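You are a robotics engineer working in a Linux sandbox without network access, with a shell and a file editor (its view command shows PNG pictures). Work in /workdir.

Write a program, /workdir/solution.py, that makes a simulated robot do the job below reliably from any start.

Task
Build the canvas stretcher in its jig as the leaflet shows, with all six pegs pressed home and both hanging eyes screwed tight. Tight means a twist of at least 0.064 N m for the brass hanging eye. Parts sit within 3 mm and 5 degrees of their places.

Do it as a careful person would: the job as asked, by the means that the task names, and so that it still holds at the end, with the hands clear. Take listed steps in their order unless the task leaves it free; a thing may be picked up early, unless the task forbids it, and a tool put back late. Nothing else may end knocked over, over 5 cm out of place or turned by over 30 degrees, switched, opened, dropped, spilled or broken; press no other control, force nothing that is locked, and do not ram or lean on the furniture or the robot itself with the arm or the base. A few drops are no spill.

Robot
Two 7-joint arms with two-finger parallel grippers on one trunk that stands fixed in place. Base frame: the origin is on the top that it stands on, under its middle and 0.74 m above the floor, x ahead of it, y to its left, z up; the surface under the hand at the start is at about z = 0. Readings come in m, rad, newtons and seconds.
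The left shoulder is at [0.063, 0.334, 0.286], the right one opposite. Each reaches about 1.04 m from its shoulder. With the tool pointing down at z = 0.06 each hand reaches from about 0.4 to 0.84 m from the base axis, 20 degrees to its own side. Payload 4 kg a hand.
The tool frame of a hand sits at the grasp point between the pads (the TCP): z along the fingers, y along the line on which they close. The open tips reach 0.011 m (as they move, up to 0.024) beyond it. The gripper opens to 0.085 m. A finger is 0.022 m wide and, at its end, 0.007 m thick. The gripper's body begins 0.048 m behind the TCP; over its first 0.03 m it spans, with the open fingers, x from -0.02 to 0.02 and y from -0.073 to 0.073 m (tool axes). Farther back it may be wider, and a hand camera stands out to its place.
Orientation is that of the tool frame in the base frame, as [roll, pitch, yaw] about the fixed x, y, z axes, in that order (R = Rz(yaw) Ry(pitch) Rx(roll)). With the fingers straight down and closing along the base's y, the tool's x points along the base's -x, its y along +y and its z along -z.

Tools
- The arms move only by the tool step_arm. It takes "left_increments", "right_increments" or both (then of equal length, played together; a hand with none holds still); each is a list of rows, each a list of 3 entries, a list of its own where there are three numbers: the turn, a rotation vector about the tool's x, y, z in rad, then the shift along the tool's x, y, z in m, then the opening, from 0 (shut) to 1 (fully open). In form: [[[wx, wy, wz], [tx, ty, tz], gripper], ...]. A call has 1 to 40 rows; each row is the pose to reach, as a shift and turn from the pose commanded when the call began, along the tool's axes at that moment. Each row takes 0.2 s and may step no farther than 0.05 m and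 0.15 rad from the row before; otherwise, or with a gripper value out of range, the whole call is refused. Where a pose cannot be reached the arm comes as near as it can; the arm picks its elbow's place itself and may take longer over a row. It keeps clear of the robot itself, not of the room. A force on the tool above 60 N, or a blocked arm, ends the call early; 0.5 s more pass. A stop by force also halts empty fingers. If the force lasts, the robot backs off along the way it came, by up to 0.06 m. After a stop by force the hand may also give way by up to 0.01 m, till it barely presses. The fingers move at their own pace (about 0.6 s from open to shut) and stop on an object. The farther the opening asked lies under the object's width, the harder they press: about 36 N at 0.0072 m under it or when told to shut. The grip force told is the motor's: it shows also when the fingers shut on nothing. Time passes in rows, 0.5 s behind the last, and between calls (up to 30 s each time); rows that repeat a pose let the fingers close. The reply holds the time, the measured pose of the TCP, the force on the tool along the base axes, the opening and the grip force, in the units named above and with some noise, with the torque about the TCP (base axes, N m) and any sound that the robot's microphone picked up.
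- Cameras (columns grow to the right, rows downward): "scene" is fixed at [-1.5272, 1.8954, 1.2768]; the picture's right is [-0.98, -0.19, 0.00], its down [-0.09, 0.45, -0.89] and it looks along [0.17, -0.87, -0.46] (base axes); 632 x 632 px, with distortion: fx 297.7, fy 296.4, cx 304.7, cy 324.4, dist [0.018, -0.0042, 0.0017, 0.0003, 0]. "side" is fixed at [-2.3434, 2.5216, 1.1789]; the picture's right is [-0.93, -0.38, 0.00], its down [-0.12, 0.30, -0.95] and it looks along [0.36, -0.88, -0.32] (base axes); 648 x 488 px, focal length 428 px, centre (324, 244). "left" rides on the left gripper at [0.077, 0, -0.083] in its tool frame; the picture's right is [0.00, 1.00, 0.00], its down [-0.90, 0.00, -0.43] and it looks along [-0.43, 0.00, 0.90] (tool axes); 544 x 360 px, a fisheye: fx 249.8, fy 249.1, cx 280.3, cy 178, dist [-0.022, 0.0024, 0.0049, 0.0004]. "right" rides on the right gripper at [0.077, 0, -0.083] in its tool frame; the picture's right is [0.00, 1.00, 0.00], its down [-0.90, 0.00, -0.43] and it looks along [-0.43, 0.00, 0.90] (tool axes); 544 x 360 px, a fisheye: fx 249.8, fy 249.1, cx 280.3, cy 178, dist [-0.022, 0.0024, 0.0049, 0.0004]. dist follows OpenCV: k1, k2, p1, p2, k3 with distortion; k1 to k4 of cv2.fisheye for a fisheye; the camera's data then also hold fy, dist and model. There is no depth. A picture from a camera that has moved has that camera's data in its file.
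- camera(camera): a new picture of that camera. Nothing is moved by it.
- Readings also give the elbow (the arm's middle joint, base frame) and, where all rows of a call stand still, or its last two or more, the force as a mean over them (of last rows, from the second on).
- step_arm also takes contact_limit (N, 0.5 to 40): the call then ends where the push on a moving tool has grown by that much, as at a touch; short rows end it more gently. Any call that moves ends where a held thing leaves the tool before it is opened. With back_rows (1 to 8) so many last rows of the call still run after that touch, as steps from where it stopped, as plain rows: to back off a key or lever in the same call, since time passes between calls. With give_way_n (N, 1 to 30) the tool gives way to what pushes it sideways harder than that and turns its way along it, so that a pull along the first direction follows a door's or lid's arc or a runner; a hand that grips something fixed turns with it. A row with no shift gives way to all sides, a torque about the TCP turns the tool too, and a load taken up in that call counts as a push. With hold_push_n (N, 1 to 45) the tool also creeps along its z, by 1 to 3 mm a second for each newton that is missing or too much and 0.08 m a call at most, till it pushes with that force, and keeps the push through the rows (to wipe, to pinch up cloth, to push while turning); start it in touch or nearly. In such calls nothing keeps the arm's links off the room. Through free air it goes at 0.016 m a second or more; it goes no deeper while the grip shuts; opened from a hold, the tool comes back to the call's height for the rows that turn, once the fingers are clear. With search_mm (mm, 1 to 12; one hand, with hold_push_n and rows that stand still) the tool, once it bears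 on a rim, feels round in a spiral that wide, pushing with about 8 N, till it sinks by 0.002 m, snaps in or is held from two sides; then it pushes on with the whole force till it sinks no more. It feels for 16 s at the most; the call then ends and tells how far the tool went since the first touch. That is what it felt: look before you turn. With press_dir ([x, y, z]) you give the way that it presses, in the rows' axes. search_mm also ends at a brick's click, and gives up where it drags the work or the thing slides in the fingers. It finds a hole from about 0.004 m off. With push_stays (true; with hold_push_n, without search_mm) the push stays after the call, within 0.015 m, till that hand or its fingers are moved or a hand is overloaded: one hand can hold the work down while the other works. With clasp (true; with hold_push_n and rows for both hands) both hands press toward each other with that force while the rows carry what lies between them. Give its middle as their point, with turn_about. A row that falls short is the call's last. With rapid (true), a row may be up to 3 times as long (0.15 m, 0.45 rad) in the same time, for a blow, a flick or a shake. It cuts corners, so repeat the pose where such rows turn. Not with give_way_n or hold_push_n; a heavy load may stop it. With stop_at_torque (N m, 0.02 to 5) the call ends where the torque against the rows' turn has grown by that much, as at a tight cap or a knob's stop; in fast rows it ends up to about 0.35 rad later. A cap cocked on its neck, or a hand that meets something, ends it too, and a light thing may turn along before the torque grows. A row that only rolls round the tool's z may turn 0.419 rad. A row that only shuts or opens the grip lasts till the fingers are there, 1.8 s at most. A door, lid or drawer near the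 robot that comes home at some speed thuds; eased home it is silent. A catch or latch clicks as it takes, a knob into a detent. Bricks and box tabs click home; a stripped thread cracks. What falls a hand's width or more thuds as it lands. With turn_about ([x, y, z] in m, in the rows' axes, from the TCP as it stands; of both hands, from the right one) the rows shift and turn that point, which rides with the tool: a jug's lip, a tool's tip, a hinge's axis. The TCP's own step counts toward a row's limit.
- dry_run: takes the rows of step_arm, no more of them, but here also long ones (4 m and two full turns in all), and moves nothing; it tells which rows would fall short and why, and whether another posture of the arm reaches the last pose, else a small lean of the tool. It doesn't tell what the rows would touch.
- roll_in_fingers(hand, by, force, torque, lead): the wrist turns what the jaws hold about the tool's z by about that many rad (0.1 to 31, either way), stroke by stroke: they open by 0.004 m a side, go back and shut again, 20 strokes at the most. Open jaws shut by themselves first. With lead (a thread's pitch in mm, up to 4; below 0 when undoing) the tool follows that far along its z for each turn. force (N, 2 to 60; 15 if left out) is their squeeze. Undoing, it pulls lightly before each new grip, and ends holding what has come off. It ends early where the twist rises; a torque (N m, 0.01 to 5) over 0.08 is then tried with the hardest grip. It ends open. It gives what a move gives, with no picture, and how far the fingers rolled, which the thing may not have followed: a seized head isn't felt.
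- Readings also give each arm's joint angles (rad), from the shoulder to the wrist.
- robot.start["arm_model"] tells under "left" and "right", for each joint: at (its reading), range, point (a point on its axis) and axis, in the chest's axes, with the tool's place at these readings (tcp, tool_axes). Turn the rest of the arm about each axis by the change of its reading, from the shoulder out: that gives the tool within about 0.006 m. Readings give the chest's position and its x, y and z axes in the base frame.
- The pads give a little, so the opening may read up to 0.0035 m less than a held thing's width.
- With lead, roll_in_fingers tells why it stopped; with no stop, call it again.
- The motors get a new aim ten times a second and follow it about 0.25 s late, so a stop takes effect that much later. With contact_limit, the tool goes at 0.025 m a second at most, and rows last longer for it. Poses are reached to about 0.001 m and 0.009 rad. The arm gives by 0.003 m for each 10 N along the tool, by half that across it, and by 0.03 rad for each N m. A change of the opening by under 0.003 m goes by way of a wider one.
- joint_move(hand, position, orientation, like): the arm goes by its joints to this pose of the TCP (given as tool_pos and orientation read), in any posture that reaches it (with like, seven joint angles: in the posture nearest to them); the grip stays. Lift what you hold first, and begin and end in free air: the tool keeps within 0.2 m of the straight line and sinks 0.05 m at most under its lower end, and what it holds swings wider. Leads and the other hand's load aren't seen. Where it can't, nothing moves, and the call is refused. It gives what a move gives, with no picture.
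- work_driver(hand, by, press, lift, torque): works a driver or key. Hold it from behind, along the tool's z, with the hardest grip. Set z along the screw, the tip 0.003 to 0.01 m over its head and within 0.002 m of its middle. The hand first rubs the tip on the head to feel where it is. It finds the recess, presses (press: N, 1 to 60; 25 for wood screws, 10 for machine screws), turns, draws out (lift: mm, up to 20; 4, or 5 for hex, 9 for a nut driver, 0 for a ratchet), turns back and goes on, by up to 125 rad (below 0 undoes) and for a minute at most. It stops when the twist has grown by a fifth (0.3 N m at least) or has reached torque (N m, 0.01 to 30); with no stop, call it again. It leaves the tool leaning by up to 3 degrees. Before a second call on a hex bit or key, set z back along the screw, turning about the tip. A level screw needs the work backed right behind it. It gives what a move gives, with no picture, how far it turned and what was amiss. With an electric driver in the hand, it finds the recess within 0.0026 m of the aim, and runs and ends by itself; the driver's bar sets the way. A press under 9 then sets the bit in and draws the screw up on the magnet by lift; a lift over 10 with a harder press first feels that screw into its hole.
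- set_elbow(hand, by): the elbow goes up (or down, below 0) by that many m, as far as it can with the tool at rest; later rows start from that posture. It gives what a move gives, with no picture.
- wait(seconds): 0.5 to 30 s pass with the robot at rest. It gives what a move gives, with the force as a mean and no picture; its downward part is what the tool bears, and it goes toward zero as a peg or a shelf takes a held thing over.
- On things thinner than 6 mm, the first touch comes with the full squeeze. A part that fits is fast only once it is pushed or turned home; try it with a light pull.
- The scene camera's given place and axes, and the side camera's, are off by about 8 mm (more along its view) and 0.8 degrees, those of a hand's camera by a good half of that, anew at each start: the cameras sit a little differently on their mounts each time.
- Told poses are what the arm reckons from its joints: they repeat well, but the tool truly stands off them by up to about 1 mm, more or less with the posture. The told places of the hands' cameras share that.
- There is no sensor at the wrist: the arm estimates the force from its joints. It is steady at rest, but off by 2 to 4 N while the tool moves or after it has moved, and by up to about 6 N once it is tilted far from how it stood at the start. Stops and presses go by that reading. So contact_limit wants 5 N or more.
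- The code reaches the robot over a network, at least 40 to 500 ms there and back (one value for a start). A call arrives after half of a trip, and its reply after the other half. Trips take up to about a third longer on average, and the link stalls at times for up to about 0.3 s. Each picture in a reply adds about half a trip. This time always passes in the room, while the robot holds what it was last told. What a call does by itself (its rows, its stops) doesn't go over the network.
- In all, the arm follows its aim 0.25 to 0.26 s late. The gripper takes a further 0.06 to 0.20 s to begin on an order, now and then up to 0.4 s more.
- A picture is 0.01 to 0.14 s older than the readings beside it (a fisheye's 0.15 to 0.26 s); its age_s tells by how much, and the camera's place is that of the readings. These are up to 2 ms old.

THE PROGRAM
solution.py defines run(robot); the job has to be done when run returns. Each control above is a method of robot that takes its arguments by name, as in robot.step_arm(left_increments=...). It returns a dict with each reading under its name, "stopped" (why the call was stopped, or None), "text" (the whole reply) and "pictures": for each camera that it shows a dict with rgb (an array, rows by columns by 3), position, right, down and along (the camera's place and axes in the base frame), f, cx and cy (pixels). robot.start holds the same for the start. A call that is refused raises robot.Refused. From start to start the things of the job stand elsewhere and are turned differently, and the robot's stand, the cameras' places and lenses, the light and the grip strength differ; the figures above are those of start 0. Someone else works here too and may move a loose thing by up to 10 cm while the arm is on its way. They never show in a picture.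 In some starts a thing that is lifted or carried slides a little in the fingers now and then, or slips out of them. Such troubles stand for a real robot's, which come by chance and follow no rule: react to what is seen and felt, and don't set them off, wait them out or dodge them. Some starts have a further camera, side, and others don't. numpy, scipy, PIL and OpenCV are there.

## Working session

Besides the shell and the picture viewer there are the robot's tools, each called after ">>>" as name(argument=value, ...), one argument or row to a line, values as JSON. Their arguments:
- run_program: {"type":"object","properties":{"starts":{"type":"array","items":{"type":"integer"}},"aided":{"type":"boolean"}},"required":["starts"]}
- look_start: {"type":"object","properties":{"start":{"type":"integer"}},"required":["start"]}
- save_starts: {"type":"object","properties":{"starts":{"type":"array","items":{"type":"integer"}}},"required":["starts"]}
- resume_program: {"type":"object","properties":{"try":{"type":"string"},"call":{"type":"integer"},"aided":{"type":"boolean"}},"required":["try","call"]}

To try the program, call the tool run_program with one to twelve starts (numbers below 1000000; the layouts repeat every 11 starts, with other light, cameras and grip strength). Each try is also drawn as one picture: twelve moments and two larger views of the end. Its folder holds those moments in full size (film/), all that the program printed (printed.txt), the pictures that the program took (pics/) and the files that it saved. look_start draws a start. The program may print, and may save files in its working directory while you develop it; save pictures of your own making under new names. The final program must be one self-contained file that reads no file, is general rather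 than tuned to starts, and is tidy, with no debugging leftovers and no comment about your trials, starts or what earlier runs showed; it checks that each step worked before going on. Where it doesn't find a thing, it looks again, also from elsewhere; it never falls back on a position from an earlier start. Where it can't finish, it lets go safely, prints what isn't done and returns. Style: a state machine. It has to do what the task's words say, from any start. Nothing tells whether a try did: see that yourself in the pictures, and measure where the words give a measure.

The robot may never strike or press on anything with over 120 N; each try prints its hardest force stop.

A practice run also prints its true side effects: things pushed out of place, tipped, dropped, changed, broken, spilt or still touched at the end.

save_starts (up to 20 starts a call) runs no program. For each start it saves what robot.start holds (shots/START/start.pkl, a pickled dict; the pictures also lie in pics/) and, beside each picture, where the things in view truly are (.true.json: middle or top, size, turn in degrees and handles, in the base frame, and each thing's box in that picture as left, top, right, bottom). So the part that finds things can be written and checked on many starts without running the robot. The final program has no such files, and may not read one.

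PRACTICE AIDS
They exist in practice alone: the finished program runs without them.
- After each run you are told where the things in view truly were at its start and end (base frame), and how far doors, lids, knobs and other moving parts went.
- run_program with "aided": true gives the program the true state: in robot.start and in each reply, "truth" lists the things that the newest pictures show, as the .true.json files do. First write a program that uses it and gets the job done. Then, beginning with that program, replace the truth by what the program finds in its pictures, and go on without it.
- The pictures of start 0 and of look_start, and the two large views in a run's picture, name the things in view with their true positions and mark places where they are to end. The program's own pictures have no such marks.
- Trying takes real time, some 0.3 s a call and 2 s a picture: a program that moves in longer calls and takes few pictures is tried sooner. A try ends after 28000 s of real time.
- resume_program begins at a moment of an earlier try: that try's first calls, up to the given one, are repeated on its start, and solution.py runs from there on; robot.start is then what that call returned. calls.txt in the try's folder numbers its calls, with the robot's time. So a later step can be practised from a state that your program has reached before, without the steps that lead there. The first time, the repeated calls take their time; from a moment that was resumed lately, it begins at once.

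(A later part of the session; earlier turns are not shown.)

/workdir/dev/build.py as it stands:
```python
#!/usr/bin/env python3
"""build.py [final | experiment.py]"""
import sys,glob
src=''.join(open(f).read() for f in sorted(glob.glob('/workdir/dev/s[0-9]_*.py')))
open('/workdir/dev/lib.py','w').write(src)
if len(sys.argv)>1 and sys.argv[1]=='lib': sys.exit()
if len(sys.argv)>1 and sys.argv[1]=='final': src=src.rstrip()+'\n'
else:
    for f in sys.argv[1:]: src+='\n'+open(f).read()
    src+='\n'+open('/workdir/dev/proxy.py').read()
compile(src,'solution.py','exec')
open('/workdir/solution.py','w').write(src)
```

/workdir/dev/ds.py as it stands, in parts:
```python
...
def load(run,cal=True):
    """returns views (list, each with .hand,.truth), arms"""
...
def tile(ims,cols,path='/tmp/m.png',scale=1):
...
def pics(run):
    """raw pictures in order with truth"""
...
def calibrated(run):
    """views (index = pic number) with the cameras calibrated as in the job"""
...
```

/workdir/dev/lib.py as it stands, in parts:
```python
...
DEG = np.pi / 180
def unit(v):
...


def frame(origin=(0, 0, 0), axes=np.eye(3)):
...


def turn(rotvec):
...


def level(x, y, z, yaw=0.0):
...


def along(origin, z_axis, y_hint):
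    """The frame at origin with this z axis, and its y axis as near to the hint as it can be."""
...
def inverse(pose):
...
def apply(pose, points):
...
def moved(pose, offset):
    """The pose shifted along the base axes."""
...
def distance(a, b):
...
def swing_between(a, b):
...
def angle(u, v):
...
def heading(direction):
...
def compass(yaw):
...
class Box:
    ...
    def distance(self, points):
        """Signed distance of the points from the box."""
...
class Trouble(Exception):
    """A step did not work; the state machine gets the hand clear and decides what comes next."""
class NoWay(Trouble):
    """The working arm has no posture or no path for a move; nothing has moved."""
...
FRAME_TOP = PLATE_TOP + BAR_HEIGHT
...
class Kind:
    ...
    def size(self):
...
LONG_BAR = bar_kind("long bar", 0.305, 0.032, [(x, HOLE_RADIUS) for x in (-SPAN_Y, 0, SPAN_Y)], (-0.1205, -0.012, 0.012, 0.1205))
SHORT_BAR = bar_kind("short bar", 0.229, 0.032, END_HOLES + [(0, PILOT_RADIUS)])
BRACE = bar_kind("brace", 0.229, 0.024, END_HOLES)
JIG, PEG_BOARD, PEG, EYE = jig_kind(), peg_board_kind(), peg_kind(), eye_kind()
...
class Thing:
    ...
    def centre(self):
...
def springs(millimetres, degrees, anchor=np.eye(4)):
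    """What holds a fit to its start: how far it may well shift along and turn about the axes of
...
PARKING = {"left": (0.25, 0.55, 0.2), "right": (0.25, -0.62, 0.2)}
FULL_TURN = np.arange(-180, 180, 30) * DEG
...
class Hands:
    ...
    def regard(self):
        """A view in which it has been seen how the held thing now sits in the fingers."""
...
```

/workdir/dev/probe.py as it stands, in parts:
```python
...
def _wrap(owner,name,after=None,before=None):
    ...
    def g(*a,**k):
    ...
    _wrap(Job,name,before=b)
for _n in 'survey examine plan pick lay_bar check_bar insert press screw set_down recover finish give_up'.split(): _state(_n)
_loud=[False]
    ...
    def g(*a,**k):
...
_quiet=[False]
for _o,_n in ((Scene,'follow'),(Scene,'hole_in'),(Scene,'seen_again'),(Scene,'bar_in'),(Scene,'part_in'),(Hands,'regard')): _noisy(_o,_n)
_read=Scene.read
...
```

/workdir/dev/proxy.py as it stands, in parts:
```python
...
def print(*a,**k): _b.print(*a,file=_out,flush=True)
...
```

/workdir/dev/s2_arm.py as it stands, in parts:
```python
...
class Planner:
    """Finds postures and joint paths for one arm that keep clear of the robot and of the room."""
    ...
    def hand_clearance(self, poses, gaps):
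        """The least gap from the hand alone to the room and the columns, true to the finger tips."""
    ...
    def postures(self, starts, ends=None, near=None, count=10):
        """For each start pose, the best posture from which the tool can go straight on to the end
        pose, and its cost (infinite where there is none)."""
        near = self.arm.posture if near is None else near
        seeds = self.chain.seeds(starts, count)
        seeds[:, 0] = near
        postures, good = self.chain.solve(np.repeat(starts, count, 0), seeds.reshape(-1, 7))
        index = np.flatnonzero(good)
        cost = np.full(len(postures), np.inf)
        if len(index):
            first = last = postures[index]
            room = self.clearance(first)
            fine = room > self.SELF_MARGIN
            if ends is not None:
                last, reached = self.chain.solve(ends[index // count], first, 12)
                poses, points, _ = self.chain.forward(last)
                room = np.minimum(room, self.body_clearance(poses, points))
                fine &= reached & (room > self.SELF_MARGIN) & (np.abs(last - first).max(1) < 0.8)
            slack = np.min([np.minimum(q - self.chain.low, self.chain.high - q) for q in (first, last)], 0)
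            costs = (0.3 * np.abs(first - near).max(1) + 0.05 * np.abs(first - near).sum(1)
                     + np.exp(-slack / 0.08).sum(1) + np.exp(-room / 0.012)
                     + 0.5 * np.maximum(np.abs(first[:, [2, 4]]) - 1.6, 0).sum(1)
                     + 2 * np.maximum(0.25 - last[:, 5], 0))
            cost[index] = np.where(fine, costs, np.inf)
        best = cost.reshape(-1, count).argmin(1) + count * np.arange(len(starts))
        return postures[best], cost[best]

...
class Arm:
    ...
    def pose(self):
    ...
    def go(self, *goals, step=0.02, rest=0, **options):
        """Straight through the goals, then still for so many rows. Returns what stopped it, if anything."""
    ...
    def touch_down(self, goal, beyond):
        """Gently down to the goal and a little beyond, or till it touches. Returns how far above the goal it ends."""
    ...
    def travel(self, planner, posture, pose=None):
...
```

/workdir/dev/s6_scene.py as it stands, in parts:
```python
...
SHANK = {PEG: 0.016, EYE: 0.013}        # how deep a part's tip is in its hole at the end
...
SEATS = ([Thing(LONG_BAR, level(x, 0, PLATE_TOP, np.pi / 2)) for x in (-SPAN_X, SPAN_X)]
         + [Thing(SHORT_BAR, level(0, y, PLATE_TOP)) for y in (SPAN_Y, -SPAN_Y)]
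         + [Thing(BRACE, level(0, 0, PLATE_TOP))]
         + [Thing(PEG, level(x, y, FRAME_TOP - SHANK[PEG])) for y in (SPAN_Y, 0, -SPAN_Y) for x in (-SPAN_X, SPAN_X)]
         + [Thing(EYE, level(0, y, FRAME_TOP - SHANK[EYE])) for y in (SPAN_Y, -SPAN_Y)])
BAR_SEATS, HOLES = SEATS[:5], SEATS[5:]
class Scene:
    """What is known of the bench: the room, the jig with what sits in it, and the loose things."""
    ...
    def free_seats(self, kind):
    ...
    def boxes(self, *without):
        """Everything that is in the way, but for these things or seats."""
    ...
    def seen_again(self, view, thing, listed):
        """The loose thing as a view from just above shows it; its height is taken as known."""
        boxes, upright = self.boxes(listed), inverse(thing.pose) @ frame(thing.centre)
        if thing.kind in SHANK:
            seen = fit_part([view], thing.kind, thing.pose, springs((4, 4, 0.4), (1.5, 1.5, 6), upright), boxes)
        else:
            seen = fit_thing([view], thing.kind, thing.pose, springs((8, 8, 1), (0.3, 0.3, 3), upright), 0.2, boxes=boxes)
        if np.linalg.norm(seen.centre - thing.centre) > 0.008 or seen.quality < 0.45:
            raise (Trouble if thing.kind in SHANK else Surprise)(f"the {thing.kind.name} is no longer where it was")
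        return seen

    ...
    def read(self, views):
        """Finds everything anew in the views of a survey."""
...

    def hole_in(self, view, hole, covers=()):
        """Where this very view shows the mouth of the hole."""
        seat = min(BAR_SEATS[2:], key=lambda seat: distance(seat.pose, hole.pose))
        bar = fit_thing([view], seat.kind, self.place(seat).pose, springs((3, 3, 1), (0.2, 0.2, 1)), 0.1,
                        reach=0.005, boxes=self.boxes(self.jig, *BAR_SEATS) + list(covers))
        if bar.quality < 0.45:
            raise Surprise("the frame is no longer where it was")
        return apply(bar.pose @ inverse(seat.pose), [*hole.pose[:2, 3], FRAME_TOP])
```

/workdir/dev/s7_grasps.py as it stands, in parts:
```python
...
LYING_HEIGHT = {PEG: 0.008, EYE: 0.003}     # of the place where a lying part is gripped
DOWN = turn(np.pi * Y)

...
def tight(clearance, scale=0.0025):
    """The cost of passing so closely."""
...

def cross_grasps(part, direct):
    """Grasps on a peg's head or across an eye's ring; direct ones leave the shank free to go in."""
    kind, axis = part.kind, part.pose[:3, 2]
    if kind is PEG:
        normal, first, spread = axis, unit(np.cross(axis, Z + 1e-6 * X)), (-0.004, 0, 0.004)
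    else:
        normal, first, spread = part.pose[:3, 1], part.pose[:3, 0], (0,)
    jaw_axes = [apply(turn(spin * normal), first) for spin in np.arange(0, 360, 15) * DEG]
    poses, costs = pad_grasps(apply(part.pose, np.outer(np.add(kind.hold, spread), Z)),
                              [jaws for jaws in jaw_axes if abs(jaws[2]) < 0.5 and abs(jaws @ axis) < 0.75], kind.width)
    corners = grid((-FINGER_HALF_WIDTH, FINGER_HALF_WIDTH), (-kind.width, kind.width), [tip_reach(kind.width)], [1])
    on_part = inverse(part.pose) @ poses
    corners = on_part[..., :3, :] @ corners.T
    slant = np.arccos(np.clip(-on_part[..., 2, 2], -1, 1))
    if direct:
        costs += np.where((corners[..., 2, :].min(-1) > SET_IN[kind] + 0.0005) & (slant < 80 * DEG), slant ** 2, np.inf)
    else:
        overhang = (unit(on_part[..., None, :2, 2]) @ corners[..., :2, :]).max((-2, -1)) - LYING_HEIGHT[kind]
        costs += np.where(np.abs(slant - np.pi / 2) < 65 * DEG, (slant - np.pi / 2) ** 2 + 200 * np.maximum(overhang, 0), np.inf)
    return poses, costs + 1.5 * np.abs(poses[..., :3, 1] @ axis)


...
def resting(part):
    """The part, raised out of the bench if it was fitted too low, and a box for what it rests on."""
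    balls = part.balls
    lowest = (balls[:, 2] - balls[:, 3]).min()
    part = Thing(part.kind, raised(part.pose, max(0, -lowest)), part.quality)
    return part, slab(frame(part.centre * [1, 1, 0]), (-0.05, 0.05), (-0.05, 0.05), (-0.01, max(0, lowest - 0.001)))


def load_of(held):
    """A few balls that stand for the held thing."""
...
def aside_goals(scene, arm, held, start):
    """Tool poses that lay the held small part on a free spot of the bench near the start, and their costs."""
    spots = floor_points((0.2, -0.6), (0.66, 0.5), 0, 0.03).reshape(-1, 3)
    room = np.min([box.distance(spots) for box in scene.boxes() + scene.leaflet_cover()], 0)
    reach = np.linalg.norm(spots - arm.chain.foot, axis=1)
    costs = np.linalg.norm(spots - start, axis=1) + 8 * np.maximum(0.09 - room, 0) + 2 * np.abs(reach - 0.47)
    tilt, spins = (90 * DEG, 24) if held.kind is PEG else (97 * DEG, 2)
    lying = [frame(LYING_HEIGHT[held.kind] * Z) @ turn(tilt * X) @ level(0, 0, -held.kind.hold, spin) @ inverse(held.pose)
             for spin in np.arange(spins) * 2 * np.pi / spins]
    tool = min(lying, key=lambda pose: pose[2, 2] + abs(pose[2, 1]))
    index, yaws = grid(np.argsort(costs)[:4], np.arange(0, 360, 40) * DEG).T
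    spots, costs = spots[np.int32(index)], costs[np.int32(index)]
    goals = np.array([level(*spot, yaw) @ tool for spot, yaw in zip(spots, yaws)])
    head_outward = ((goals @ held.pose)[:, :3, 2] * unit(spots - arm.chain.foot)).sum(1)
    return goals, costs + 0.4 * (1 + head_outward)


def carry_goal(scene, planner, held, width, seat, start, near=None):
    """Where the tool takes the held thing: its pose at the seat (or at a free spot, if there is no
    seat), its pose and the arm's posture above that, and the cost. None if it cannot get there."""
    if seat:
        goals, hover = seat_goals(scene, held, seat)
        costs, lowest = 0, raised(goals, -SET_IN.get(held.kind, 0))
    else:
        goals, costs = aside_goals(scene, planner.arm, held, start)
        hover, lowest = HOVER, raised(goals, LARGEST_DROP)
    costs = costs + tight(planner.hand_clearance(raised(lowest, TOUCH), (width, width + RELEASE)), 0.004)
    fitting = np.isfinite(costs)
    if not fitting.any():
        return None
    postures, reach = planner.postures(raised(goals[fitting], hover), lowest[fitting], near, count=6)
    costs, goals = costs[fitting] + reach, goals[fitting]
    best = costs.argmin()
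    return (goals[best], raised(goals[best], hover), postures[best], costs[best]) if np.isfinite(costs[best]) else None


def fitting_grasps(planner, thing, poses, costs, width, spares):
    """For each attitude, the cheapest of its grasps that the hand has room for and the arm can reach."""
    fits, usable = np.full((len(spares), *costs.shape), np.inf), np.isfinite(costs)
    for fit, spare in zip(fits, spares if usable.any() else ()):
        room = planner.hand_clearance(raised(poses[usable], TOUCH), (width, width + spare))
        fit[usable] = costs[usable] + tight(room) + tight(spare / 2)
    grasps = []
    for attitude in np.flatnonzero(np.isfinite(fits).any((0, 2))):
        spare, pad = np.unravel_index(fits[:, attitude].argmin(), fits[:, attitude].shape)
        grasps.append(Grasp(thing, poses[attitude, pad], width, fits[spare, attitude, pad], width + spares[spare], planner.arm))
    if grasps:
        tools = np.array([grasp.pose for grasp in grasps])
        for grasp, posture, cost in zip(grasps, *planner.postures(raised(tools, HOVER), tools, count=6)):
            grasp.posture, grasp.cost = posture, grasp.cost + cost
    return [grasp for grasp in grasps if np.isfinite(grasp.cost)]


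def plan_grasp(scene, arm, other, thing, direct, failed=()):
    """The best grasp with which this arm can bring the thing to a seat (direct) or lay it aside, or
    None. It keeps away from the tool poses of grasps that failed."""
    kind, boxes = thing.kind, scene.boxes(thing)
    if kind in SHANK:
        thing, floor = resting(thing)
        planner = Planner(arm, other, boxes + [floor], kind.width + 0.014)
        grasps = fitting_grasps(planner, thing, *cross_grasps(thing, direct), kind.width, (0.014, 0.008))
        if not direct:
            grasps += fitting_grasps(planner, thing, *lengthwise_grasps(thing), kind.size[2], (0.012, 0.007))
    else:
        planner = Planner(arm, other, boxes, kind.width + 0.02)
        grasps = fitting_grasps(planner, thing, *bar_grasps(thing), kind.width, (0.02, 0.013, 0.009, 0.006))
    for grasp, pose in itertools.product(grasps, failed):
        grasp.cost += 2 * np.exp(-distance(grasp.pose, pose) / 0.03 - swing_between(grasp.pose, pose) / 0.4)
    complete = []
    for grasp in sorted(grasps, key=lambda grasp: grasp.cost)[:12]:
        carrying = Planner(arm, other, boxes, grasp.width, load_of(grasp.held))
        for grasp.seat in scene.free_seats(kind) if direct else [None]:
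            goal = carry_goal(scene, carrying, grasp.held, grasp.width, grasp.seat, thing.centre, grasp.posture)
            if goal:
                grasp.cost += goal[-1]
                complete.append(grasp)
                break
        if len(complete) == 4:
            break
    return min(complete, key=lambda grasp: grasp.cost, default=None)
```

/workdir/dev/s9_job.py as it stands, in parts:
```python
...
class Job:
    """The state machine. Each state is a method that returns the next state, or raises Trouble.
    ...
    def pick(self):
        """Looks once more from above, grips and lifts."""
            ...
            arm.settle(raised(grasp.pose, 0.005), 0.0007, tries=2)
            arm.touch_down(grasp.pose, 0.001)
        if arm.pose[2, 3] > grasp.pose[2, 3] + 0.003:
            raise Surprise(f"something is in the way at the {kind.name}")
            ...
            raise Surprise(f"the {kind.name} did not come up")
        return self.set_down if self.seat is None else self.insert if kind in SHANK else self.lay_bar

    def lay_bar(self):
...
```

```bash
cd /workdir && cat > /tmp/ed.py <<'E'
def sub(f,a,b):
    f='/workdir/dev/'+f; s=open(f).read(); assert s.count(a)==1,(f,a,s.count(a)); open(f,'w').write(s.replace(a,b))
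E
cp /tmp/ed.py dev/ed.py; dev/py - <<'E'
from ed import sub
sub('s7_grasps.py','''def cross_grasps(part, direct):
    """Grasps on a peg's head or across an eye's ring; direct ones leave the shank free to go in."""
    kind, axis = part.kind, part.pose[:3, 2]
    if kind is PEG:
        normal, first, spread = axis, unit(np.cross(axis, Z + 1e-6 * X)), (-0.004, 0, 0.004)
    else:
        normal, first, spread = part.pose[:3, 1], part.pose[:3, 0], (0,)
    jaw_axes = [apply(turn(spin * normal), first) for spin in np.arange(0, 360, 15) * DEG]
''','''def lies_flat(part):
    """Whether it is an eye that lies with its ring about level."""
    return part.kind is EYE and abs(part.pose[2, 1]) > np.cos(17 * DEG)


def cross_grasps(part, direct):
    """Grasps on a peg's head or across an eye's ring; direct ones leave the shank free to go in."""
    kind, axis = part.kind, part.pose[:3, 2]
    if kind is PEG:
        normal, first, spread = axis, unit(np.cross(axis, Z + 1e-6 * X)), (-0.004, 0, 0.004)
    else:
        normal, first, spread = Z if lies_flat(part) else part.pose[:3, 1], part.pose[:3, 0], (0,)
    jaw_axes = [apply(turn(spin * normal), first) for spin in np.arange(0, 360, 15) * DEG]
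''')
sub('s7_grasps.py','''    if direct:
        costs += np.where((corners''','''    if direct and lies_flat(part):      # the pads get enough of a flat ring only from straight above
        costs += np.where((poses[..., 2, 2] < -0.99) & (poses[..., :3, 0] @ axis > 0.98), 0, np.inf)
    elif direct:
        costs += np.where((corners''')
sub('s7_grasps.py','''    """The part, raised out of the bench if it was fitted too low, and a box for what it rests on."""
    balls = part.balls
    lowest = (balls[:, 2] - balls[:, 3]).min()
''','''    """The part as it has to stand or lie on something flat, and a box for what it rests on."""
    _, normal, axis = part.pose[:3, :3].T
    if abs(axis[2]) > np.cos(12 * DEG):
        axis = np.sign(axis[2]) * Z
    elif lies_flat(part):
        axis, normal = compass(heading(axis)) + np.cos(LYING_TILT[EYE]) * Z, Z
    part = Thing(part.kind, along(part.centre, axis, normal) @ frame(-part.kind.size[2] / 2 * Z), part.quality)
    lowest = (part.balls @ [0, 0, 1, -1]).min()
''')
sub('s7_grasps.py','''DOWN = turn(''','''LYING_TILT = {PEG: 90 * DEG, EYE: 97 * DEG}
DOWN = turn(''')
sub('s7_grasps.py','''    tilt, spins = (90 * DEG, 24) if held.kind is PEG else (97 * DEG, 2)
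''','''    tilt, spins = LYING_TILT[held.kind], 24 if held.kind is PEG else 2
''')
sub('s7_grasps.py','costs + 0.4 * (1 + head_outward)','costs + 2 * (held.kind is PEG) * (1 + head_outward)')
sub('s7_grasps.py','''def fitting_grasps(''','''def in_line(held):
    """The held eye, turned about the line between the pads till it points along the fingers."""
    return Thing(EYE, along(apply(held.pose, EYE.hold * Z), -Z, X) @ frame(-EYE.hold * Z))


def righting_paths(scene, held):
    """Paths of the tool that turn an eye, gripped lying, in line with the fingers: its tip rests on
    a side of the brace while its ring is brought over the tip, then the hand comes upright."""
    tilt, ring = 50 * DEG, apply(held.pose, EYE.hold * Z)
    lean = angle(held.pose[:3, 2], -Z) - tilt
    stages = [(0.005, 0.03, tilt, lean), (0.005, 0, tilt, lean), (0, 0, tilt, lean), (0, 0, tilt * 2 / 3, lean),
              (0, 0, tilt / 3, lean), (0, 0, 0, lean), (0, 0, 0, lean / 2), (0, 0, 0, 0), (0.005, 0, 0, 0), (0.005, 0.03, 0, 0)]
    path = np.array([frame((-back, 0, up)) @ turn(-tilt * Y) @ frame(EYE.hold * Z) @ turn((tilt + lean) * Y) @ DOWN @ frame(-ring)
                     for back, up, tilt, lean in stages])
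    return np.array([scene.jig.pose @ level(x, side * (BRACE.width / 2 + 0.0018), FRAME_TOP - 0.008, -side * np.pi / 2) @ path
                     for side in (-1, 1) for x in (0, -0.04, 0.04)])


def righting_way(scene, planner, held):
    """The best of the righting paths and the posture to begin it in, or None."""
    paths = righting_paths(scene, held)
    postures, costs = planner.postures(paths[:, 0], paths[:, -2])
    costs += [tight(planner.hand_clearance(path, [EYE.width]).min()) for path in paths]
    return (paths[costs.argmin()], postures[costs.argmin()]) if np.isfinite(costs.min()) else None


def fitting_grasps(''')
sub('s7_grasps.py','''        for grasp.seat in scene.free_seats(kind) if direct else [None]:
            goal = carry_goal(scene, carrying, grasp.held, grasp.width, grasp.seat, thing.centre, grasp.posture)
            if goal:
                grasp.cost += goal[-1]
''','''        righted = direct and lies_flat(thing)
        if righted and not righting_way(scene, carrying, grasp.held):
            continue
        held = in_line(grasp.held) if righted else grasp.held
        for seat in scene.free_seats(kind) if direct else [None]:
            goal = carry_goal(scene, carrying, held, grasp.width, seat, thing.centre, grasp.posture)
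            if goal:
                grasp.seat, grasp.cost = seat, grasp.cost + goal[-1]
''')
sub('s2_arm.py','''                fine &= reached & (room > self.SELF_MARGIN) & (np.abs(last - first).max(1) < 0.8)''',
'''                steady = np.abs(last - first).max(1) < 0.8 + swing_between(starts[0], ends[0])
                fine &= reached & steady & (room > self.SELF_MARGIN)''')
sub('s6_scene.py','springs((4, 4, 0.4), (1.5, 1.5, 6), upright)','springs((4, 4, 0.4), (0.1, 0.1, 6), upright)')
sub('s9_job.py','''            arm.touch_down(grasp.pose, 0.001)
''','''            arm.touch_down(grasp.pose, 0.003 if kind is EYE else 0.001)
''')
sub('s9_job.py','''        return self.set_down if self.seat is None else self.insert if kind in SHANK else self.lay_bar
''','''        if self.seat is None:
            return self.set_down
        return self.right_eye if lies_flat(grasp.thing) else self.insert if kind in SHANK else self.lay_bar

    def right_eye(self):
        """Turns an eye that was gripped lying so that it points along the fingers."""
        hands, planner = self.hands, self.hands.planner()
        way = righting_way(self.scene, planner, hands.held)
        if way is None:
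            raise NoWay("the hand cannot get to the brace to right the eye")
        path, posture = way
        hands.arm.travel(planner, posture, path[0])
        self.scene.hole_in(hands.regard(), HOLES[2], hands.load.boxes)
        path = righting_way(self.scene, planner, hands.held)[0]
        hands.arm.go(*path, step=0.005)
        hands.held = in_line(hands.held)
        return self.insert
''')
sub('probe.py',"lay_bar check_bar insert","right_eye lay_bar check_bar insert")
E
cat >> dev/probe.py <<'E'
import pickle as _pk, os as _os
_KINDS={k.name:k for k in (LONG_BAR,SHORT_BAR,BRACE,PEG,EYE,JIG,PEG_BOARD)}
_STATES={}
def _dump(job):
    sc=job.scene; t=lambda th: th and (th.kind.name,th.pose.copy(),th.quality)
    _STATES[job.hands.arm.robot._n]=dict(leaflet=sc.leaflet,jig=t(sc.jig),board=t(sc.board),loose=[t(x) for x in sc.loose],hints=[t(x) for x in sc.hints],
        filled={SEATS.index(s):None if th is s else t(th) for s,th in sc.filled.items()},done=[SEATS.index(s) for s in sc.done],outdated=job.outdated,
        fix={a.name:(a.camera_fix,a.cast,a.opening,a.aim) for a in (job.hands.arm,job.hands.other)},active=job.hands.arm.name,turned=[job.turned[h] for h in HOLES],start=_START[0])
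    _pk.dump(_STATES,open('states.pkl','wb'))
def _restore(job,d):
    sc=job.scene; t=lambda x: x and Thing(_KINDS[x[0]],x[1],x[2]); h=job.hands
    sc.leaflet=d['leaflet']; sc.jig=t(d['jig']); sc.board=t(d['board']); sc.loose=[t(x) for x in d['loose']]; sc.hints=[t(x) for x in d['hints']]
    sc.filled={SEATS[i]:t(x) or SEATS[i] for i,x in d['filled'].items()}; sc.done={SEATS[i] for i in d['done']}; job.outdated=d['outdated']
    if h.arm.name!=d['active']: h.arm,h.other=h.other,h.arm
    for a in (h.arm,h.other):
        a.camera_fix,a.cast,o,aim=d['fix'][a.name]
        if o is not None: a.opening,a.aim=o,aim
    job.turned=dict(zip(HOLES,d['turned'])); job.first_views=[]
_wrap(Job,'choose',before=_dump)
_START=[None]
def run(robot):
    d=None
    if 'RESUME' in globals():
        d=_pk.load(open('/workdir/runs/%s/states.pkl'%RESUME[0],'rb'))[RESUME[1]]
        robot.start={**d['start'],**{a:b for a,b in robot.start.items() if a!='pictures'}}; robot._log[0]=('start',{},dict(robot.start)); robot._n=RESUME[1]
    _START[0]={**robot.start,'pictures':{a:b for a,b in robot.start['pictures'].items() if a in('left','right')}}
    job=Job(robot)
    if d:
        _restore(job,d); first=[job.survey]
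        def once():
            del job.survey; return job.choose
        job.survey=once
        if 'experiment' in globals(): return experiment(job)
    job.run()
E
cat > /tmp/u6.py <<'E'
from ds import *
V,arms=calibrated('016_start22')
L=pickle.load(open('/workdir/runs/016_start22/log.pkl','rb'))
sc=Scene(); sc.read(V[:13]); 
t=lambda th: th and (th.kind.name,th.pose.copy(),th.quality)
jig=Thing(JIG,moved(sc.jig.pose,[-0.0015,0,0]))
d=dict(leaflet=sc.leaflet,jig=t(jig),board=t(sc.board),loose=[t(x) for x in sc.loose if x.kind is EYE],hints=[],filled={i:None for i in range(11)},done=list(range(11)),outdated=False,
  fix={h:(a.camera_fix,a.cast,None,None) for h,a in arms.items()},active='right',turned=[0.0]*8,start=L[0][2])
pickle.dump({391:d},open('/workdir/runs/016_start22/states.pkl','wb'))
sc.loose=[x for x in sc.loose if x.kind is EYE]; sc.filled={s:s for s in SEATS[:11]}
for e in sc.loose:
  for h,o in (('right','left'),('left','right')):
    rd=arms[h].readings; rd.update(L[390][2])
    for direct in (True,False):
        t0=time.time(); g=plan_grasp(sc,arms[h],arms[o],e,direct)
        print(e.centre.round(3),h,direct,g and (round(g.cost,1),apply(g.held.pose,EYE.hold*Z).round(4),g.held.pose[:3,2].round(2),g.pose[:3,2].round(2)),round(time.time()-t0,1))
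        if g and direct: held=g.held
rd.update(L[390][2])
for x in (0.2,0.25,0.303,0.353,0.42):
  for y in (-0.16,-0.06,0.04):
    sc.jig=Thing(JIG,level(x,y,0)); sc.leaflet=level(max(x+0.195,0.498),-0.06,0)
    out=[]
    for h,o in (('right','left'),('left','right')):
        if h=='left':
            q,c=Planner(arms['right'],arms['left'],[],0.085).postures(np.array([level(*PARKING['right'],yaw)@DOWN for yaw in FULL_TURN])); rd['right_joint angles']=q[c.argmin()]
        else: rd.update(L[390][2])
        P=Planner(arms[h],arms[o],sc.boxes(),0.022,load_of(held)); paths=righting_paths(sc,held)
        out.append(P.postures(paths[:,0],paths[:,-2])[1].round(1))
    print(x,y,*out,[round(P.hand_clearance(p,[0.022]).min()*1e3,1) for p in paths])
E
dev/py /tmp/u6.py
```

```text
[ 0.156 -0.251  0.003] right True None 0.0
[ 0.156 -0.251  0.003] right False (np.float64(3.8), array([-0.009 , -0.    ,  0.0217]), array([-0.92, -0.  , -0.39]), array([-0.15, -0.48, -0.87])) 1.5
[ 0.156 -0.251  0.003] left True None 0.0
[ 0.156 -0.251  0.003] left False (np.float64(4.0), array([-0.0045,  0.    ,  0.0217]), array([-0.99, -0.  , -0.14]), array([-0.08, -0.25, -0.97])) 1.5
[ 0.477 -0.406  0.004] right True (np.float64(2.2), array([ 0.006 , -0.    ,  0.0197]), array([ 0.99, -0.  ,  0.12]), array([ 0.,  0., -1.])) 0.1
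[ 0.477 -0.406  0.004] right False (np.float64(2.2), array([-0.003 , -0.    ,  0.0217]), array([ 0.99, -0.  ,  0.12]), array([ 0.,  0., -1.])) 1.5
[ 0.477 -0.406  0.004] left True None 0.0
[ 0.477 -0.406  0.004] left False (np.float64(4.8), array([-0.009 , -0.    ,  0.0217]), array([-0.79, -0.  , -0.62]), array([-0.16, -0.69, -0.71])) 1.4
0.2 -0.16 [inf inf 1.2 inf inf inf] [6.2 inf 5.  inf inf inf] [np.float64(2.8), np.float64(2.8), np.float64(2.8), np.float64(2.8), np.float64(2.8), np.float64(2.8)]
0.2 -0.06 [0.8 0.9 0.9 inf inf inf] [inf inf 1.6 1.6 inf 1.4] [np.float64(2.8), np.float64(2.8), np.float64(2.8), np.float64(2.8), np.float64(2.8), np.float64(2.8)]
0.2 0.04 [1.2 1.2 1.5 inf inf 1.7] [inf inf inf 1.6 2.  1.4] [np.float64(2.8), np.float64(2.8), np.float64(2.8), np.float64(2.8), np.float64(2.8), np.float64(2.8)]
0.25 -0.16 [1.1 inf 1.1 inf inf inf] [5.  5.9 0.8 inf inf inf] [np.float64(2.8), np.float64(2.8), np.float64(2.8), np.float64(2.8), np.float64(2.8), np.float64(2.8)]
0.25 -0.06 [0.9 0.8 1.1 inf inf inf] [1.4 inf 1.  1.4 1.6 1.4] [np.float64(2.8), np.float64(2.8), np.float64(2.8), np.float64(2.8), np.float64(2.8), np.float64(2.8)]
0.25 0.04 [1.6 1.3 2.  1.5 inf 0.8] [inf inf 2.1 1.4 1.5 1.3] [np.float64(2.8), np.float64(2.8), np.float64(2.8), np.float64(2.8), np.float64(2.8), np.float64(2.8)]
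0.303 -0.16 [1.2 1.  1.8 1.5 inf 0.7] [0.8 0.9 0.8 inf inf inf] [np.float64(2.8), np.float64(2.8), np.float64(2.8), np.float64(2.8), np.float64(2.8), np.float64(2.8)]
0.303 -0.06 [1.2 0.9 1.8 1.4 inf 0.7] [1.  1.3 0.8 1.3 1.4 1.3] [np.float64(2.8), np.float64(2.8), np.float64(2.8), np.float64(2.8), np.float64(2.8), np.float64(2.8)]
0.303 0.04 [1.9 1.8 1.9 0.8 1.2 0.6] [1.7 inf 1.2 1.3 1.3 1.2] [np.float64(2.8), np.float64(2.8), np.float64(2.8), np.float64(2.8), np.float64(2.8), np.float64(2.8)]
0.353 -0.16 [1.8 1.4 1.7 0.7 1.2 0.6] [0.8 0.8 0.9 inf inf inf] [np.float64(2.8), np.float64(2.8), np.float64(2.8), np.float64(2.8), np.float64(2.8), np.float64(2.8)]
0.353 -0.06 [1.8 1.3 1.8 0.6 1.1 0.5] [0.8 0.9 1.1 1.3 1.3 1.4] [np.float64(2.8), np.float64(2.8), np.float64(2.8), np.float64(2.8), np.float64(2.8), np.float64(2.8)]
0.353 0.04 [1.9 1.9 1.9 0.6 0.7 0.5] [1.2 1.5 1.3 1.2 1.2 1.1] [np.float64(2.8), np.float64(2.8), np.float64(2.8), np.float64(2.8), np.float64(2.8), np.float64(2.8)]
0.42 -0.16 [1.7 1.7 1.7 0.5 0.6 0.5] [1.  0.9 1.  inf inf inf] [np.float64(2.8), np.float64(2.8), np.float64(2.8), np.float64(2.8), np.float64(2.8), np.float64(2.8)]
0.42 -0.06 [1.8 1.8 1.8 0.5 0.6 0.5] [1.3 1.1 1.2 1.4 1.3 2.1] [np.float64(2.8), np.float64(2.8), np.float64(2.8), np.float64(2.8), np.float64(2.8), np.float64(2.8)]
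0.42 0.04 [1.9 1.9 2.1 0.5 0.5 0.5] [1.3 1.3 1.2 1.1 1.1 1.1] [np.float64(2.8), np.float64(2.8), np.float64(2.8), np.float64(2.8), np.float64(2.8), np.float64(2.8)]
```

```bash
cd /workdir && dev/py - <<'E'
from ed import sub
sub('s7_grasps.py','def righting_paths(scene, held):','def righting_paths(jig_pose, held):')
sub('s7_grasps.py','np.array([scene.jig.pose @ level(x, side','np.array([jig_pose @ level(x, side')
sub('s7_grasps.py','''    """The best of the righting paths and the posture to begin it in, or None."""
    paths = righting_paths(scene, held)
''','''    """Which of the righting paths is the best, its first pose and the posture there; or None."""
    paths = righting_paths(scene.jig.pose, held)
''')
sub('s7_grasps.py','''    return (paths[costs.argmin()], postures[costs.argmin()]) if np.isfinite(costs.min()) else None
''','''    best = costs.argmin()
    return (best, paths[best, 0], postures[best]) if np.isfinite(costs[best]) else None
''')
sub('s9_job.py','''        path, posture = way
        hands.arm.travel(planner, posture, path[0])
        self.scene.hole_in(hands.regard(), HOLES[2], hands.load.boxes)
        path = righting_way(self.scene, planner, hands.held)[0]
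        hands.arm.go(*path, step=0.005)
''','''        best, start, posture = way
        hands.arm.travel(planner, posture, start)
        jig_pose = self.scene.frame_in(hands.regard(), BAR_SEATS[-1], hands.load.boxes)
        if hands.arm.go(*righting_paths(jig_pose, hands.held)[best], step=0.008):
            raise Trouble("the eye was lost or caught at the brace")
''')
sub('s6_scene.py','''    def hole_in(self, view, hole, covers=()):
        """Where this very view shows the mouth of the hole."""
        seat = min(BAR_SEATS[2:], key=lambda seat: distance(seat.pose, hole.pose))
''','''    def frame_in(self, view, seat, covers=()):
        """The jig's pose, as this very view of the bar in the seat has it."""
''')
sub('s6_scene.py','''        return apply(bar.pose @ inverse(seat.pose), [*hole.pose[:2, 3], FRAME_TOP])
''','''        return bar.pose @ inverse(seat.pose)

    def hole_in(self, view, hole, covers=()):
        """Where this very view shows the mouth of the hole."""
        seat = min(BAR_SEATS[2:], key=lambda seat: distance(seat.pose, hole.pose))
        return apply(self.frame_in(view, seat, covers), [*hole.pose[:2, 3], FRAME_TOP])
''')
sub('probe.py',"(Scene,'hole_in')","(Scene,'frame_in')")
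E
echo "RESUME=('016_start22',391)" > /tmp/r.py; python3 dev/build.py dev/probe.py /tmp/r.py; sed -n 390,393p runs/016_start22/calls.txt
```

```text
390 792.0 s step_arm
391 793.5 s step_arm
392 796.2 s joint_move
393 797.7 s wait
```

>>> resume_program(
  try="016_start22",
  call=391,
  aided=true,
)

```text
start 22: the program ran to its end; ended at 1499 s after 269 calls; force stops 0; side effects: none; picture: runs/017_start22/film.png
truly, at the start (base frame, m): long stretcher bar middle [0.3, 0.3, 0.015], turned 1.0 degrees; long stretcher bar middle [0.496, 0.398, 0.009], turned 171.0 degrees; narrow cross brace middle [0.303, 0.172, 0.015], turned 1.0 degrees; short stretcher bar middle [0.303, -0.288, 0.015], turned 0.0 degrees; short stretcher bar middle [0.303, -0.35, 0.015], turned 0.0 degrees; wooden peg middle [0.09, -0.511, 0.014], turned 125.0 degrees; wooden peg middle [0.3, -0.52, 0.014], turned -136.0 degrees; wooden peg middle [0.539, -0.311, 0.014], turned 165.0 degrees; wooden peg middle [0.439, -0.48, 0.014], turned -91.0 degrees; wooden peg middle [0.478, -0.482, 0.008], turned 97.0 degrees; wooden peg middle [0.48, -0.545, 0.014], turned -2.0 degrees; brass hanging eye middle [0.477, -0.406, 0.004], turned 168.0 degrees; brass hanging eye middle [0.157, -0.25, 0.004], turned -17.0 degrees; stretcher leaflet middle [0.593, -0.06, 0.133], turned -90.0 degrees; stretcher jig middle [0.303, -0.06, 0.013], turned -90.0 degrees; peg board middle [0.303, -0.385, 0.013], turned -90.0 degrees
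truly, at the end (base frame, m): long stretcher bar middle [0.203, -0.06, 0.026], turned 90.0 degrees; long stretcher bar middle [0.4, -0.06, 0.026], turned 90.0 degrees; narrow cross brace middle [0.301, -0.06, 0.026], turned 0.0 degrees; short stretcher bar middle [0.302, -0.197, 0.026], turned 0.0 degrees; short stretcher bar middle [0.301, 0.076, 0.026], turned -180.0 degrees; wooden peg middle [0.203, -0.06, 0.033], turned -57.0 degrees; wooden peg middle [0.4, -0.197, 0.033], turned -57.0 degrees; wooden peg middle [0.202, 0.076, 0.033], turned -114.0 degrees; wooden peg middle [0.4, -0.06, 0.033], turned 7.0 degrees; wooden peg middle [0.203, -0.197, 0.033], turned -24.0 degrees; wooden peg middle [0.399, 0.076, 0.033], turned 99.0 degrees; brass hanging eye middle [0.301, 0.076, 0.041], turned -160.0 degrees; brass hanging eye middle [0.302, -0.197, 0.041], turned -4.0 degrees; peg board middle [0.303, -0.385, 0.013], turned -90.0 degrees; basket middle [0.233, -0.86, 0.03], turned -90.0 degrees; inkpot middle [0.083, -0.86, 0.028], turned -70.0 degrees
truly, parts that move: white picture box inner wall turns from 90 (shut) to 0 (open) degrees: 0 at the start, 0 to 0 on the way, 0 at the end; white picture box right side turns from 90 (shut) to 0 (open) degrees: 0 at the start, 0 to 0 on the way, 0 at the end; white picture box front wall turns from 90 (shut) to 0 (open) degrees: -0 at the start, -0 to -0 on the way, -0 at the end; white picture box lid turns from 90 (shut) to 0 (open) degrees: 0 at the start, 0 to 0 on the way, 0 at the end
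done 13/13 t=1499 522:the frame is no longer where it was
```

```bash
cd /workdir && dev/show 017_start22 | awk '/== pick/,/== screw|== examine|== survey/' | grep -v joint_move | sed 's/ step_arm r//' | cut -c1-150 | head -150
```

```text
== pick t 804.5 call 398 right seat 11
  #399  t 807.3 [0.4773, -0.4704, 0.0635] F [-1.7, 0.8, -4.0] gap 0.036 0.2
  #403 camera r pic 2
    seen_again
    fit eye q0.92 [ 477.5 -405.5    4.3] yaw167.6 tilt96.9 | err [0.5 0.5 0.3] true yaw 168 tilt 97 moved [ 0.2  0.2 -0. ]
  #404  t 815.8 [0.4779, -0.4037, 0.052] F [-1.7, 2.3, -1.5] gap 0.036 0.2
  #405 CL t 819.3 [0.4782, -0.4038, 0.0275] F [-1.9, 2.2, -1.1] gap 0.036 0.1
    touch_down ends 4.4 above, off [ 0.3 -0.2]
  #406  t 820.6 [0.4781, -0.4038, 0.0277] F [-2.0, 2.1, -0.8] gap 0.036 0.1
  #407  t 821.9 [0.478, -0.4037, 0.0277] F [-0.8, 0.6, 0.8] gap 0.036 0.1
  #408  t 823.2 [0.4782, -0.4032, 0.0281] F [-2.3, 1.2, -1.4] gap 0.036 0.1
  #409 CL t 825.3 [0.4784, -0.4035, 0.023] F [-0.8, 0.7, -0.3] gap 0.036 0.1
     >> stopped in row 5 (right hand): the force on the tool changed by as much as was asked; the commanded pose now lies on the row's line, as far al
    touch_down ends -0.1 above, off [0.5 0.1]
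  #410  t 826.9 [0.4783, -0.4035, 0.0241] F [-1.1, 1.6, 1.8] gap 0.022 31.9
  #411  t 828.4 [0.4772, -0.4035, 0.0728] F [-1.8, -1.0, -0.9] gap 0.022 31.8
== right_eye t 828.4 call 411 right seat 11
    regard
  #416 camera r pic 3
    fit eye q0.90 [341.9 -27.5  68.7] yaw-179.9 tilt47.2 | err [-0.1  0.5 -0.3] true yaw 180 tilt 50 moved [ 0.3 -0.3 -0.6]
    fit eye q0.87 [341.9 -27.9  69.2] yaw180.0 tilt52.2 | err [-0.1  0.1  0.2] true yaw 180 tilt 50 moved [ 0.2  0.7 -2.4]
    fit eye q0.88 [341.9 -27.   68.7] yaw-179.9 tilt41.6 | err [-0.1  1.  -0.3] true yaw 180 tilt 50 moved [ 0.2 -1.9  1.2]
    frame_in
    fit brace q0.70 [301.3 -60.4  26.4] yaw0.1 tilt0.0 | err [0.3 0.6 0.4] true yaw 0 tilt 0 moved [-0.1  0.4  0. ]
  #417  t 842.1 [0.3409, -0.0468, 0.1049] F [-0.1, 0.9, -1.4] gap 0.022 31.9
== insert t 842.1 call 417 right seat 11
    regard
  #420 camera r pic 4
    fit eye q0.87 [301.6  75.1  76. ] yaw20.0 tilt6.1 | err [-0.4  1.1 -0. ] true yaw -160 tilt 4 moved [ 0.2 -0.6 -0.3]
    fit eye q0.86 [301.5  75.3  76.5] yaw20.0 tilt7.3 | err [-0.5  1.3  0.5] true yaw -160 tilt 4 moved [-0.8  2.2 -0.3]
    fit eye q0.83 [301.1  76.   77.2] yaw20.1 tilt3.8 | err [-0.9  2.   1.2] true yaw -160 tilt 4 moved [ 0.7 -2.2  0.5]
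    frame_in
    fit short bar q0.94 [300.6  76.1  26.2] yaw0.3 tilt0.0 | err [-0.4  0.1  0.2] true yaw -180 tilt 0 moved [-0.8  0.4 -0.2]
  #421  t 849.0 [0.3027, 0.0684, 0.0848] F [-1.5, 3.2, -0.8] gap 0.022 31.6
  #422  t 850.3 [0.3033, 0.0689, 0.0854] F [-1.4, 2.2, -1.1] gap 0.022 31.5
  #423 CL t 852.6 [0.3032, 0.0692, 0.0743] F [-0.7, 0.4, 4.9] gap 0.022 31.8
    touch_down ends -8.1 above, off [0.2 0.4]
  #424  t 854.4 [0.3032, 0.0692, 0.0742] F [0.1, 1.4, 0.5] gap 0.0328 0.1
  #425  t 855.9 [0.3031, 0.0691, 0.1223] F [0.7, 0.6, -2.4] gap 0.0328 0.0
== screw t 855.9 call 425 right seat 11
== pick t 1048.1 call 482 right seat None
  #483  t 1052.6 [0.0994, -0.2182, 0.0627] F [-1.6, 0.9, -0.2] gap 0.036 0.1
  #488 camera r pic 9
    seen_again
    fit eye q0.94 [ 157.  -250.9    5. ] yaw163.1 tilt96.9 | err [-0.  -0.9  1. ] true yaw -17 tilt 97 moved [ 0.  -0.4 -0. ]
  #489  t 1064.9 [0.1596, -0.2404, 0.0575] F [0.9, 0.8, -1.6] gap 0.036 0.1
  #490 CL t 1068.4 [0.1598, -0.241, 0.0323] F [-0.5, 2.8, -0.6] gap 0.036 0.1
    touch_down ends 5.0 above, off [-0.4 -0.6]
  #491  t 1069.9 [0.1599, -0.2408, 0.0324] F [-0.3, 2.0, -0.3] gap 0.036 0.2
  #492  t 1071.2 [0.1601, -0.2408, 0.0323] F [-0.3, 2.0, -2.8] gap 0.036 0.0
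  #493 CL t 1073.0 [0.1598, -0.2402, 0.0254] F [0.8, 1.6, 2.7] gap 0.036 0.4
    touch_down ends -1.9 above, off [-0.4  0.2]
  #494  t 1074.9 [0.1604, -0.2398, 0.0263] F [-1.3, 1.0, 4.8] gap 0.022 30.8
  #495  t 1076.4 [0.1602, -0.24, 0.0743] F [-1.2, 1.6, -2.2] gap 0.022 31.8
== set_down t 1076.4 call 495 right seat None
  #498 CL t 1087.7 [0.5288, -0.3864, 0.0268] F [1.6, 2.0, 0.8] gap 0.0216 31.9
     >> stopped in row 26 (right hand): the force on the tool changed by as much as was asked; the commanded pose now lies on the row's line, as far a
    touch_down ends 1.5 above, off [0.1 0.1]
  #499  t 1089.2 [0.5288, -0.3864, 0.0267] F [1.9, 1.2, -0.4] gap 0.0332 0.1
  #500  t 1090.8 [0.5285, -0.3864, 0.077] F [-0.7, 0.6, -3.0] gap 0.0332 0.1
== examine t 1090.8 call 500 right seat 12
== pick t 1101.0 call 506 right seat 12
  #507  t 1104.0 [0.5162, -0.3878, 0.0915] F [-0.1, -0.1, -1.9] gap 0.0364 0.1
  #510 camera r pic 12
    seen_again
    fit eye q0.93 [ 531.3 -396.7    4.2] yaw-171.0 tilt96.9 | err [0.3 0.3 0.2] true yaw 9 tilt 97 moved [-0.   0.3 -0. ]
  #511  t 1122.0 [0.5307, -0.3946, 0.0526] F [-0.9, 0.3, -1.4] gap 0.0364 0.1
  #512 CL t 1125.5 [0.531, -0.3944, 0.0278] F [-1.4, 1.2, -0.9] gap 0.0364 0.0
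    touch_down ends 4.8 above, off [-0.   0.4]
  #513  t 1126.8 [0.5311, -0.3945, 0.028] F [-0.8, 2.1, -0.2] gap 0.0364 0.2
  #514  t 1128.2 [0.5313, -0.3947, 0.0278] F [-0.3, 0.4, -1.6] gap 0.0364 0.1
  #515 CL t 1130.4 [0.531, -0.3947, 0.0229] F [-1.4, 2.9, 1.5] gap 0.0364 0.4
     >> stopped in row 4 (right hand): the force on the tool changed by as much as was asked; the commanded pose now lies on the row's line, as far al
    touch_down ends -0.1 above, off [-0.   0.1]
  #516  t 1131.8 [0.5311, -0.3949, 0.0241] F [-1.8, -0.5, 2.0] gap 0.022 31.6
  #517  t 1133.3 [0.531, -0.3947, 0.073] F [-2.9, -0.1, -3.2] gap 0.022 31.9
== right_eye t 1133.3 call 517 right seat 12
    regard
  #522 camera r pic 13
    fit eye q0.92 [301.1 -93.7  69.4] yaw0.1 tilt49.1 | err [ 0.1 -0.7 -0.6] true yaw -179 tilt 50 moved [-0.3  0.2 -0.5]
    fit eye q0.90 [301.1 -93.5  69.8] yaw0.1 tilt52.7 | err [ 0.1 -0.5 -0.2] true yaw -179 tilt 50 moved [-0.3 -0.9 -2.5]
    fit eye q0.91 [301.2 -94.   69.7] yaw0.0 tilt44.2 | err [ 0.2 -1.  -0.3] true yaw -179 tilt 50 moved [-0.2  2.   1.6]
    frame_in
    fit brace q0.43 [301.6 -61.4  26.5] yaw0.1 tilt0.0 | err [ 0.6 -0.4  0.5] true yaw 0 tilt 0 moved [ 0. -1. -0.]
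right_eye: the frame is no longer where it was
!! TROUBLE the frame is no longer where it was
== recover t 1142.8 call 522 right seat 12
  #523  t 1144.9 [0.3014, -0.0807, 0.1099] F [0.7, 1.2, -1.8] gap 0.022 31.3
== set_down t 1144.9 call 523 right seat 12
  #526 CL t 1156.9 [0.5345, -0.3932, 0.0242] F [-2.5, 0.5, 1.0] gap 0.022 31.6
    touch_down ends 0.3 above, off [ 0.1 -0.3]
  #527  t 1158.6 [0.5346, -0.393, 0.0235] F [-0.5, 1.4, -1.1] gap 0.0336 0.1
  #528  t 1160.3 [0.5339, -0.3926, 0.073] F [1.3, 2.3, -1.8] gap 0.0336 0.1
== survey t 1160.3 call 528 right seat 12
== pick t 1271.1 call 578 right seat 12
  #579  t 1274.0 [0.5367, -0.3753, 0.09] F [0.6, 0.3, 0.9] gap 0.036 0.0
  #582 camera r pic 29
    seen_again
    fit eye q0.92 [ 536.8 -394.2    4.3] yaw-120.1 tilt96.9 | err [-0.2 -0.2  0.3] true yaw 60 tilt 97 moved [-0.2 -0.1 -0. ]
  #583  t 1281.6 [0.5352, -0.3932, 0.0526] F [-0.2, -0.6, -0.5] gap 0.036 0.1
  #584 CL t 1285.1 [0.5347, -0.3934, 0.0278] F [-0.3, 1.3, 0.9] gap 0.036 0.1
    touch_down ends 4.8 above, off [-0.4 -0.2]
  #585  t 1286.4 [0.5349, -0.3934, 0.0283] F [-0.7, 1.6, 0.4] gap 0.036 0.0
  #586  t 1287.8 [0.5352, -0.3933, 0.0283] F [-1.6, 0.1, -2.4] gap 0.036 0.0
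  #587  t 1289.2 [0.5353, -0.3929, 0.0271] F [-1.5, 0.0, -2.7] gap 0.036 0.0
  #588 CL t 1291.0 [0.5357, -0.3932, 0.023] F [-1.5, 0.9, 4.7] gap 0.0364 0.5
    touch_down ends 0.0 above, off [0.6 0. ]
  #589  t 1292.8 [0.5359, -0.3934, 0.0243] F [-1.3, -0.4, 6.8] gap 0.022 32.1
  #590  t 1294.3 [0.5351, -0.393, 0.0706] F [-0.7, 1.5, -2.0] gap 0.022 31.9
== right_eye t 1294.3 call 590 right seat 12
    regard
  #594 camera r pic 30
    fit eye q0.92 [341.  -27.9  69.1] yaw-179.8 tilt46.3 | err [-0.   0.1 -0.9] true yaw -1 tilt 50 moved [ 0.3 -0.1 -0.6]
    fit eye q0.90 [340.9 -28.2  69.6] yaw-179.9 tilt50.3 | err [-0.1 -0.2 -0.4] true yaw -1 tilt 50 moved [ 0.2  1.  -2.5]
    fit eye q0.91 [341.  -27.7  69.3] yaw-179.7 tilt42.4 | err [ 0.   0.3 -0.7] true yaw -1 tilt 50 moved [ 0.3 -2.   1.4]
    frame_in
    fit brace q0.82 [301.8 -61.   26.8] yaw0.3 tilt0.0 | err [0.8 0.  0.8] true yaw 0 tilt 0 moved [ 0.8  0.4 -0.1]
  #595  t 1307.2 [0.3412, -0.0487, 0.1055] F [0.5, -0.3, -3.0] gap 0.0216 32.0
== insert t 1307.2 call 595 right seat 12
    regard
  #598 camera r pic 31
    fit eye q0.83 [ 300.4 -198.5   76.6] yaw0.1 tilt8.1 | err [0.4 0.5 0.6] true yaw -4 tilt 10 moved [-1.2 -0.6 -0.2]
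    fit eye q0.81 [ 300.6 -198.6   76.9] yaw-0.0 tilt10.1 | err [0.6 0.4 0.9] true yaw -4 tilt 10 moved [-1.   2.  -0.5]
    fit eye q0.76 [ 300.8 -197.3   77.7] yaw0.1 tilt4.1 | err [0.8 1.7 1.7] true yaw -4 tilt 10 moved [-0.8 -2.2  0.3]
    frame_in
    fit short bar q0.90 [ 301.7 -196.8   26.6] yaw0.2 tilt0.0 | err [-0.3  0.2  0.6] true yaw 0 tilt 0 moved [ 0.2  1.1 -0.2]
  #599  t 1313.3 [0.3024, -0.2069, 0.0855] F [-0.1, 1.6, -1.3] gap 0.0216 31.6
  #600  t 1314.6 [0.3022, -0.2069, 0.0855] F [-1.3, 0.6, 0.1] gap 0.0216 31.8
  #601  t 1315.9 [0.3021, -0.2056, 0.0854] F [0.0, -0.2, -1.3] gap 0.0216 32.0
  #602  t 1317.2 [0.3023, -0.2068, 0.0864] F [-1.3, -0.1, -1.4] gap 0.0216 31.5
  #603 CL t 1319.7 [0.3014, -0.2062, 0.0752] F [0.4, -1.4, -1.8] gap 0.0216 32.1
     >> stopped in row 7 (right hand): the force on the tool changed by as much as was asked; the commanded pose now lies on the row's line, as far al
    touch_down ends -7.5 above, off [-0.9  0.4]
  #604  t 1321.6 [0.3024, -0.2058, 0.0753] F [-1.2, 0.0, -1.5] gap 0.0332 0.1
  #605  t 1323.3 [0.3025, -0.2065, 0.1252] F [-0.8, -1.2, -1.5] gap 0.0332 0.0
== screw t 1323.3 call 605 right seat 12
```

```bash
cd /workdir; dev/py - <<'E'
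from ds import *
P=pics('017_start22'); tile([P[i] for i in (3,13,4,31)],2)
E
dev/show 017_start22 | awk '/== survey/,/== examine/' | grep -E "seen|filled"
```

```text
    seen jig q0.89 [301.  -61.4   9.4] yaw0.2 tilt0.0 | err [-0.  -0.4 -3.6] true yaw -90 tilt 0
    seen peg board q0.99 [ 292.7 -450.2   12.8] yaw0.0 tilt0.0 | err [-10.3 -65.2  -0.2] true yaw -90 tilt 0
    seen eye q0.88 [ 536.7 -394.5    3.8] yaw-117.7 tilt86.4 | err [-0.3 -0.5 -0.2] true yaw 60 tilt 97
    filled [0, 1, 2, 3, 4, 5, 6, 7, 8, 9, 10, 11] done [5, 3, 10, 1, 6, 7, 0, 8, 9, 11, 4, 2]
```

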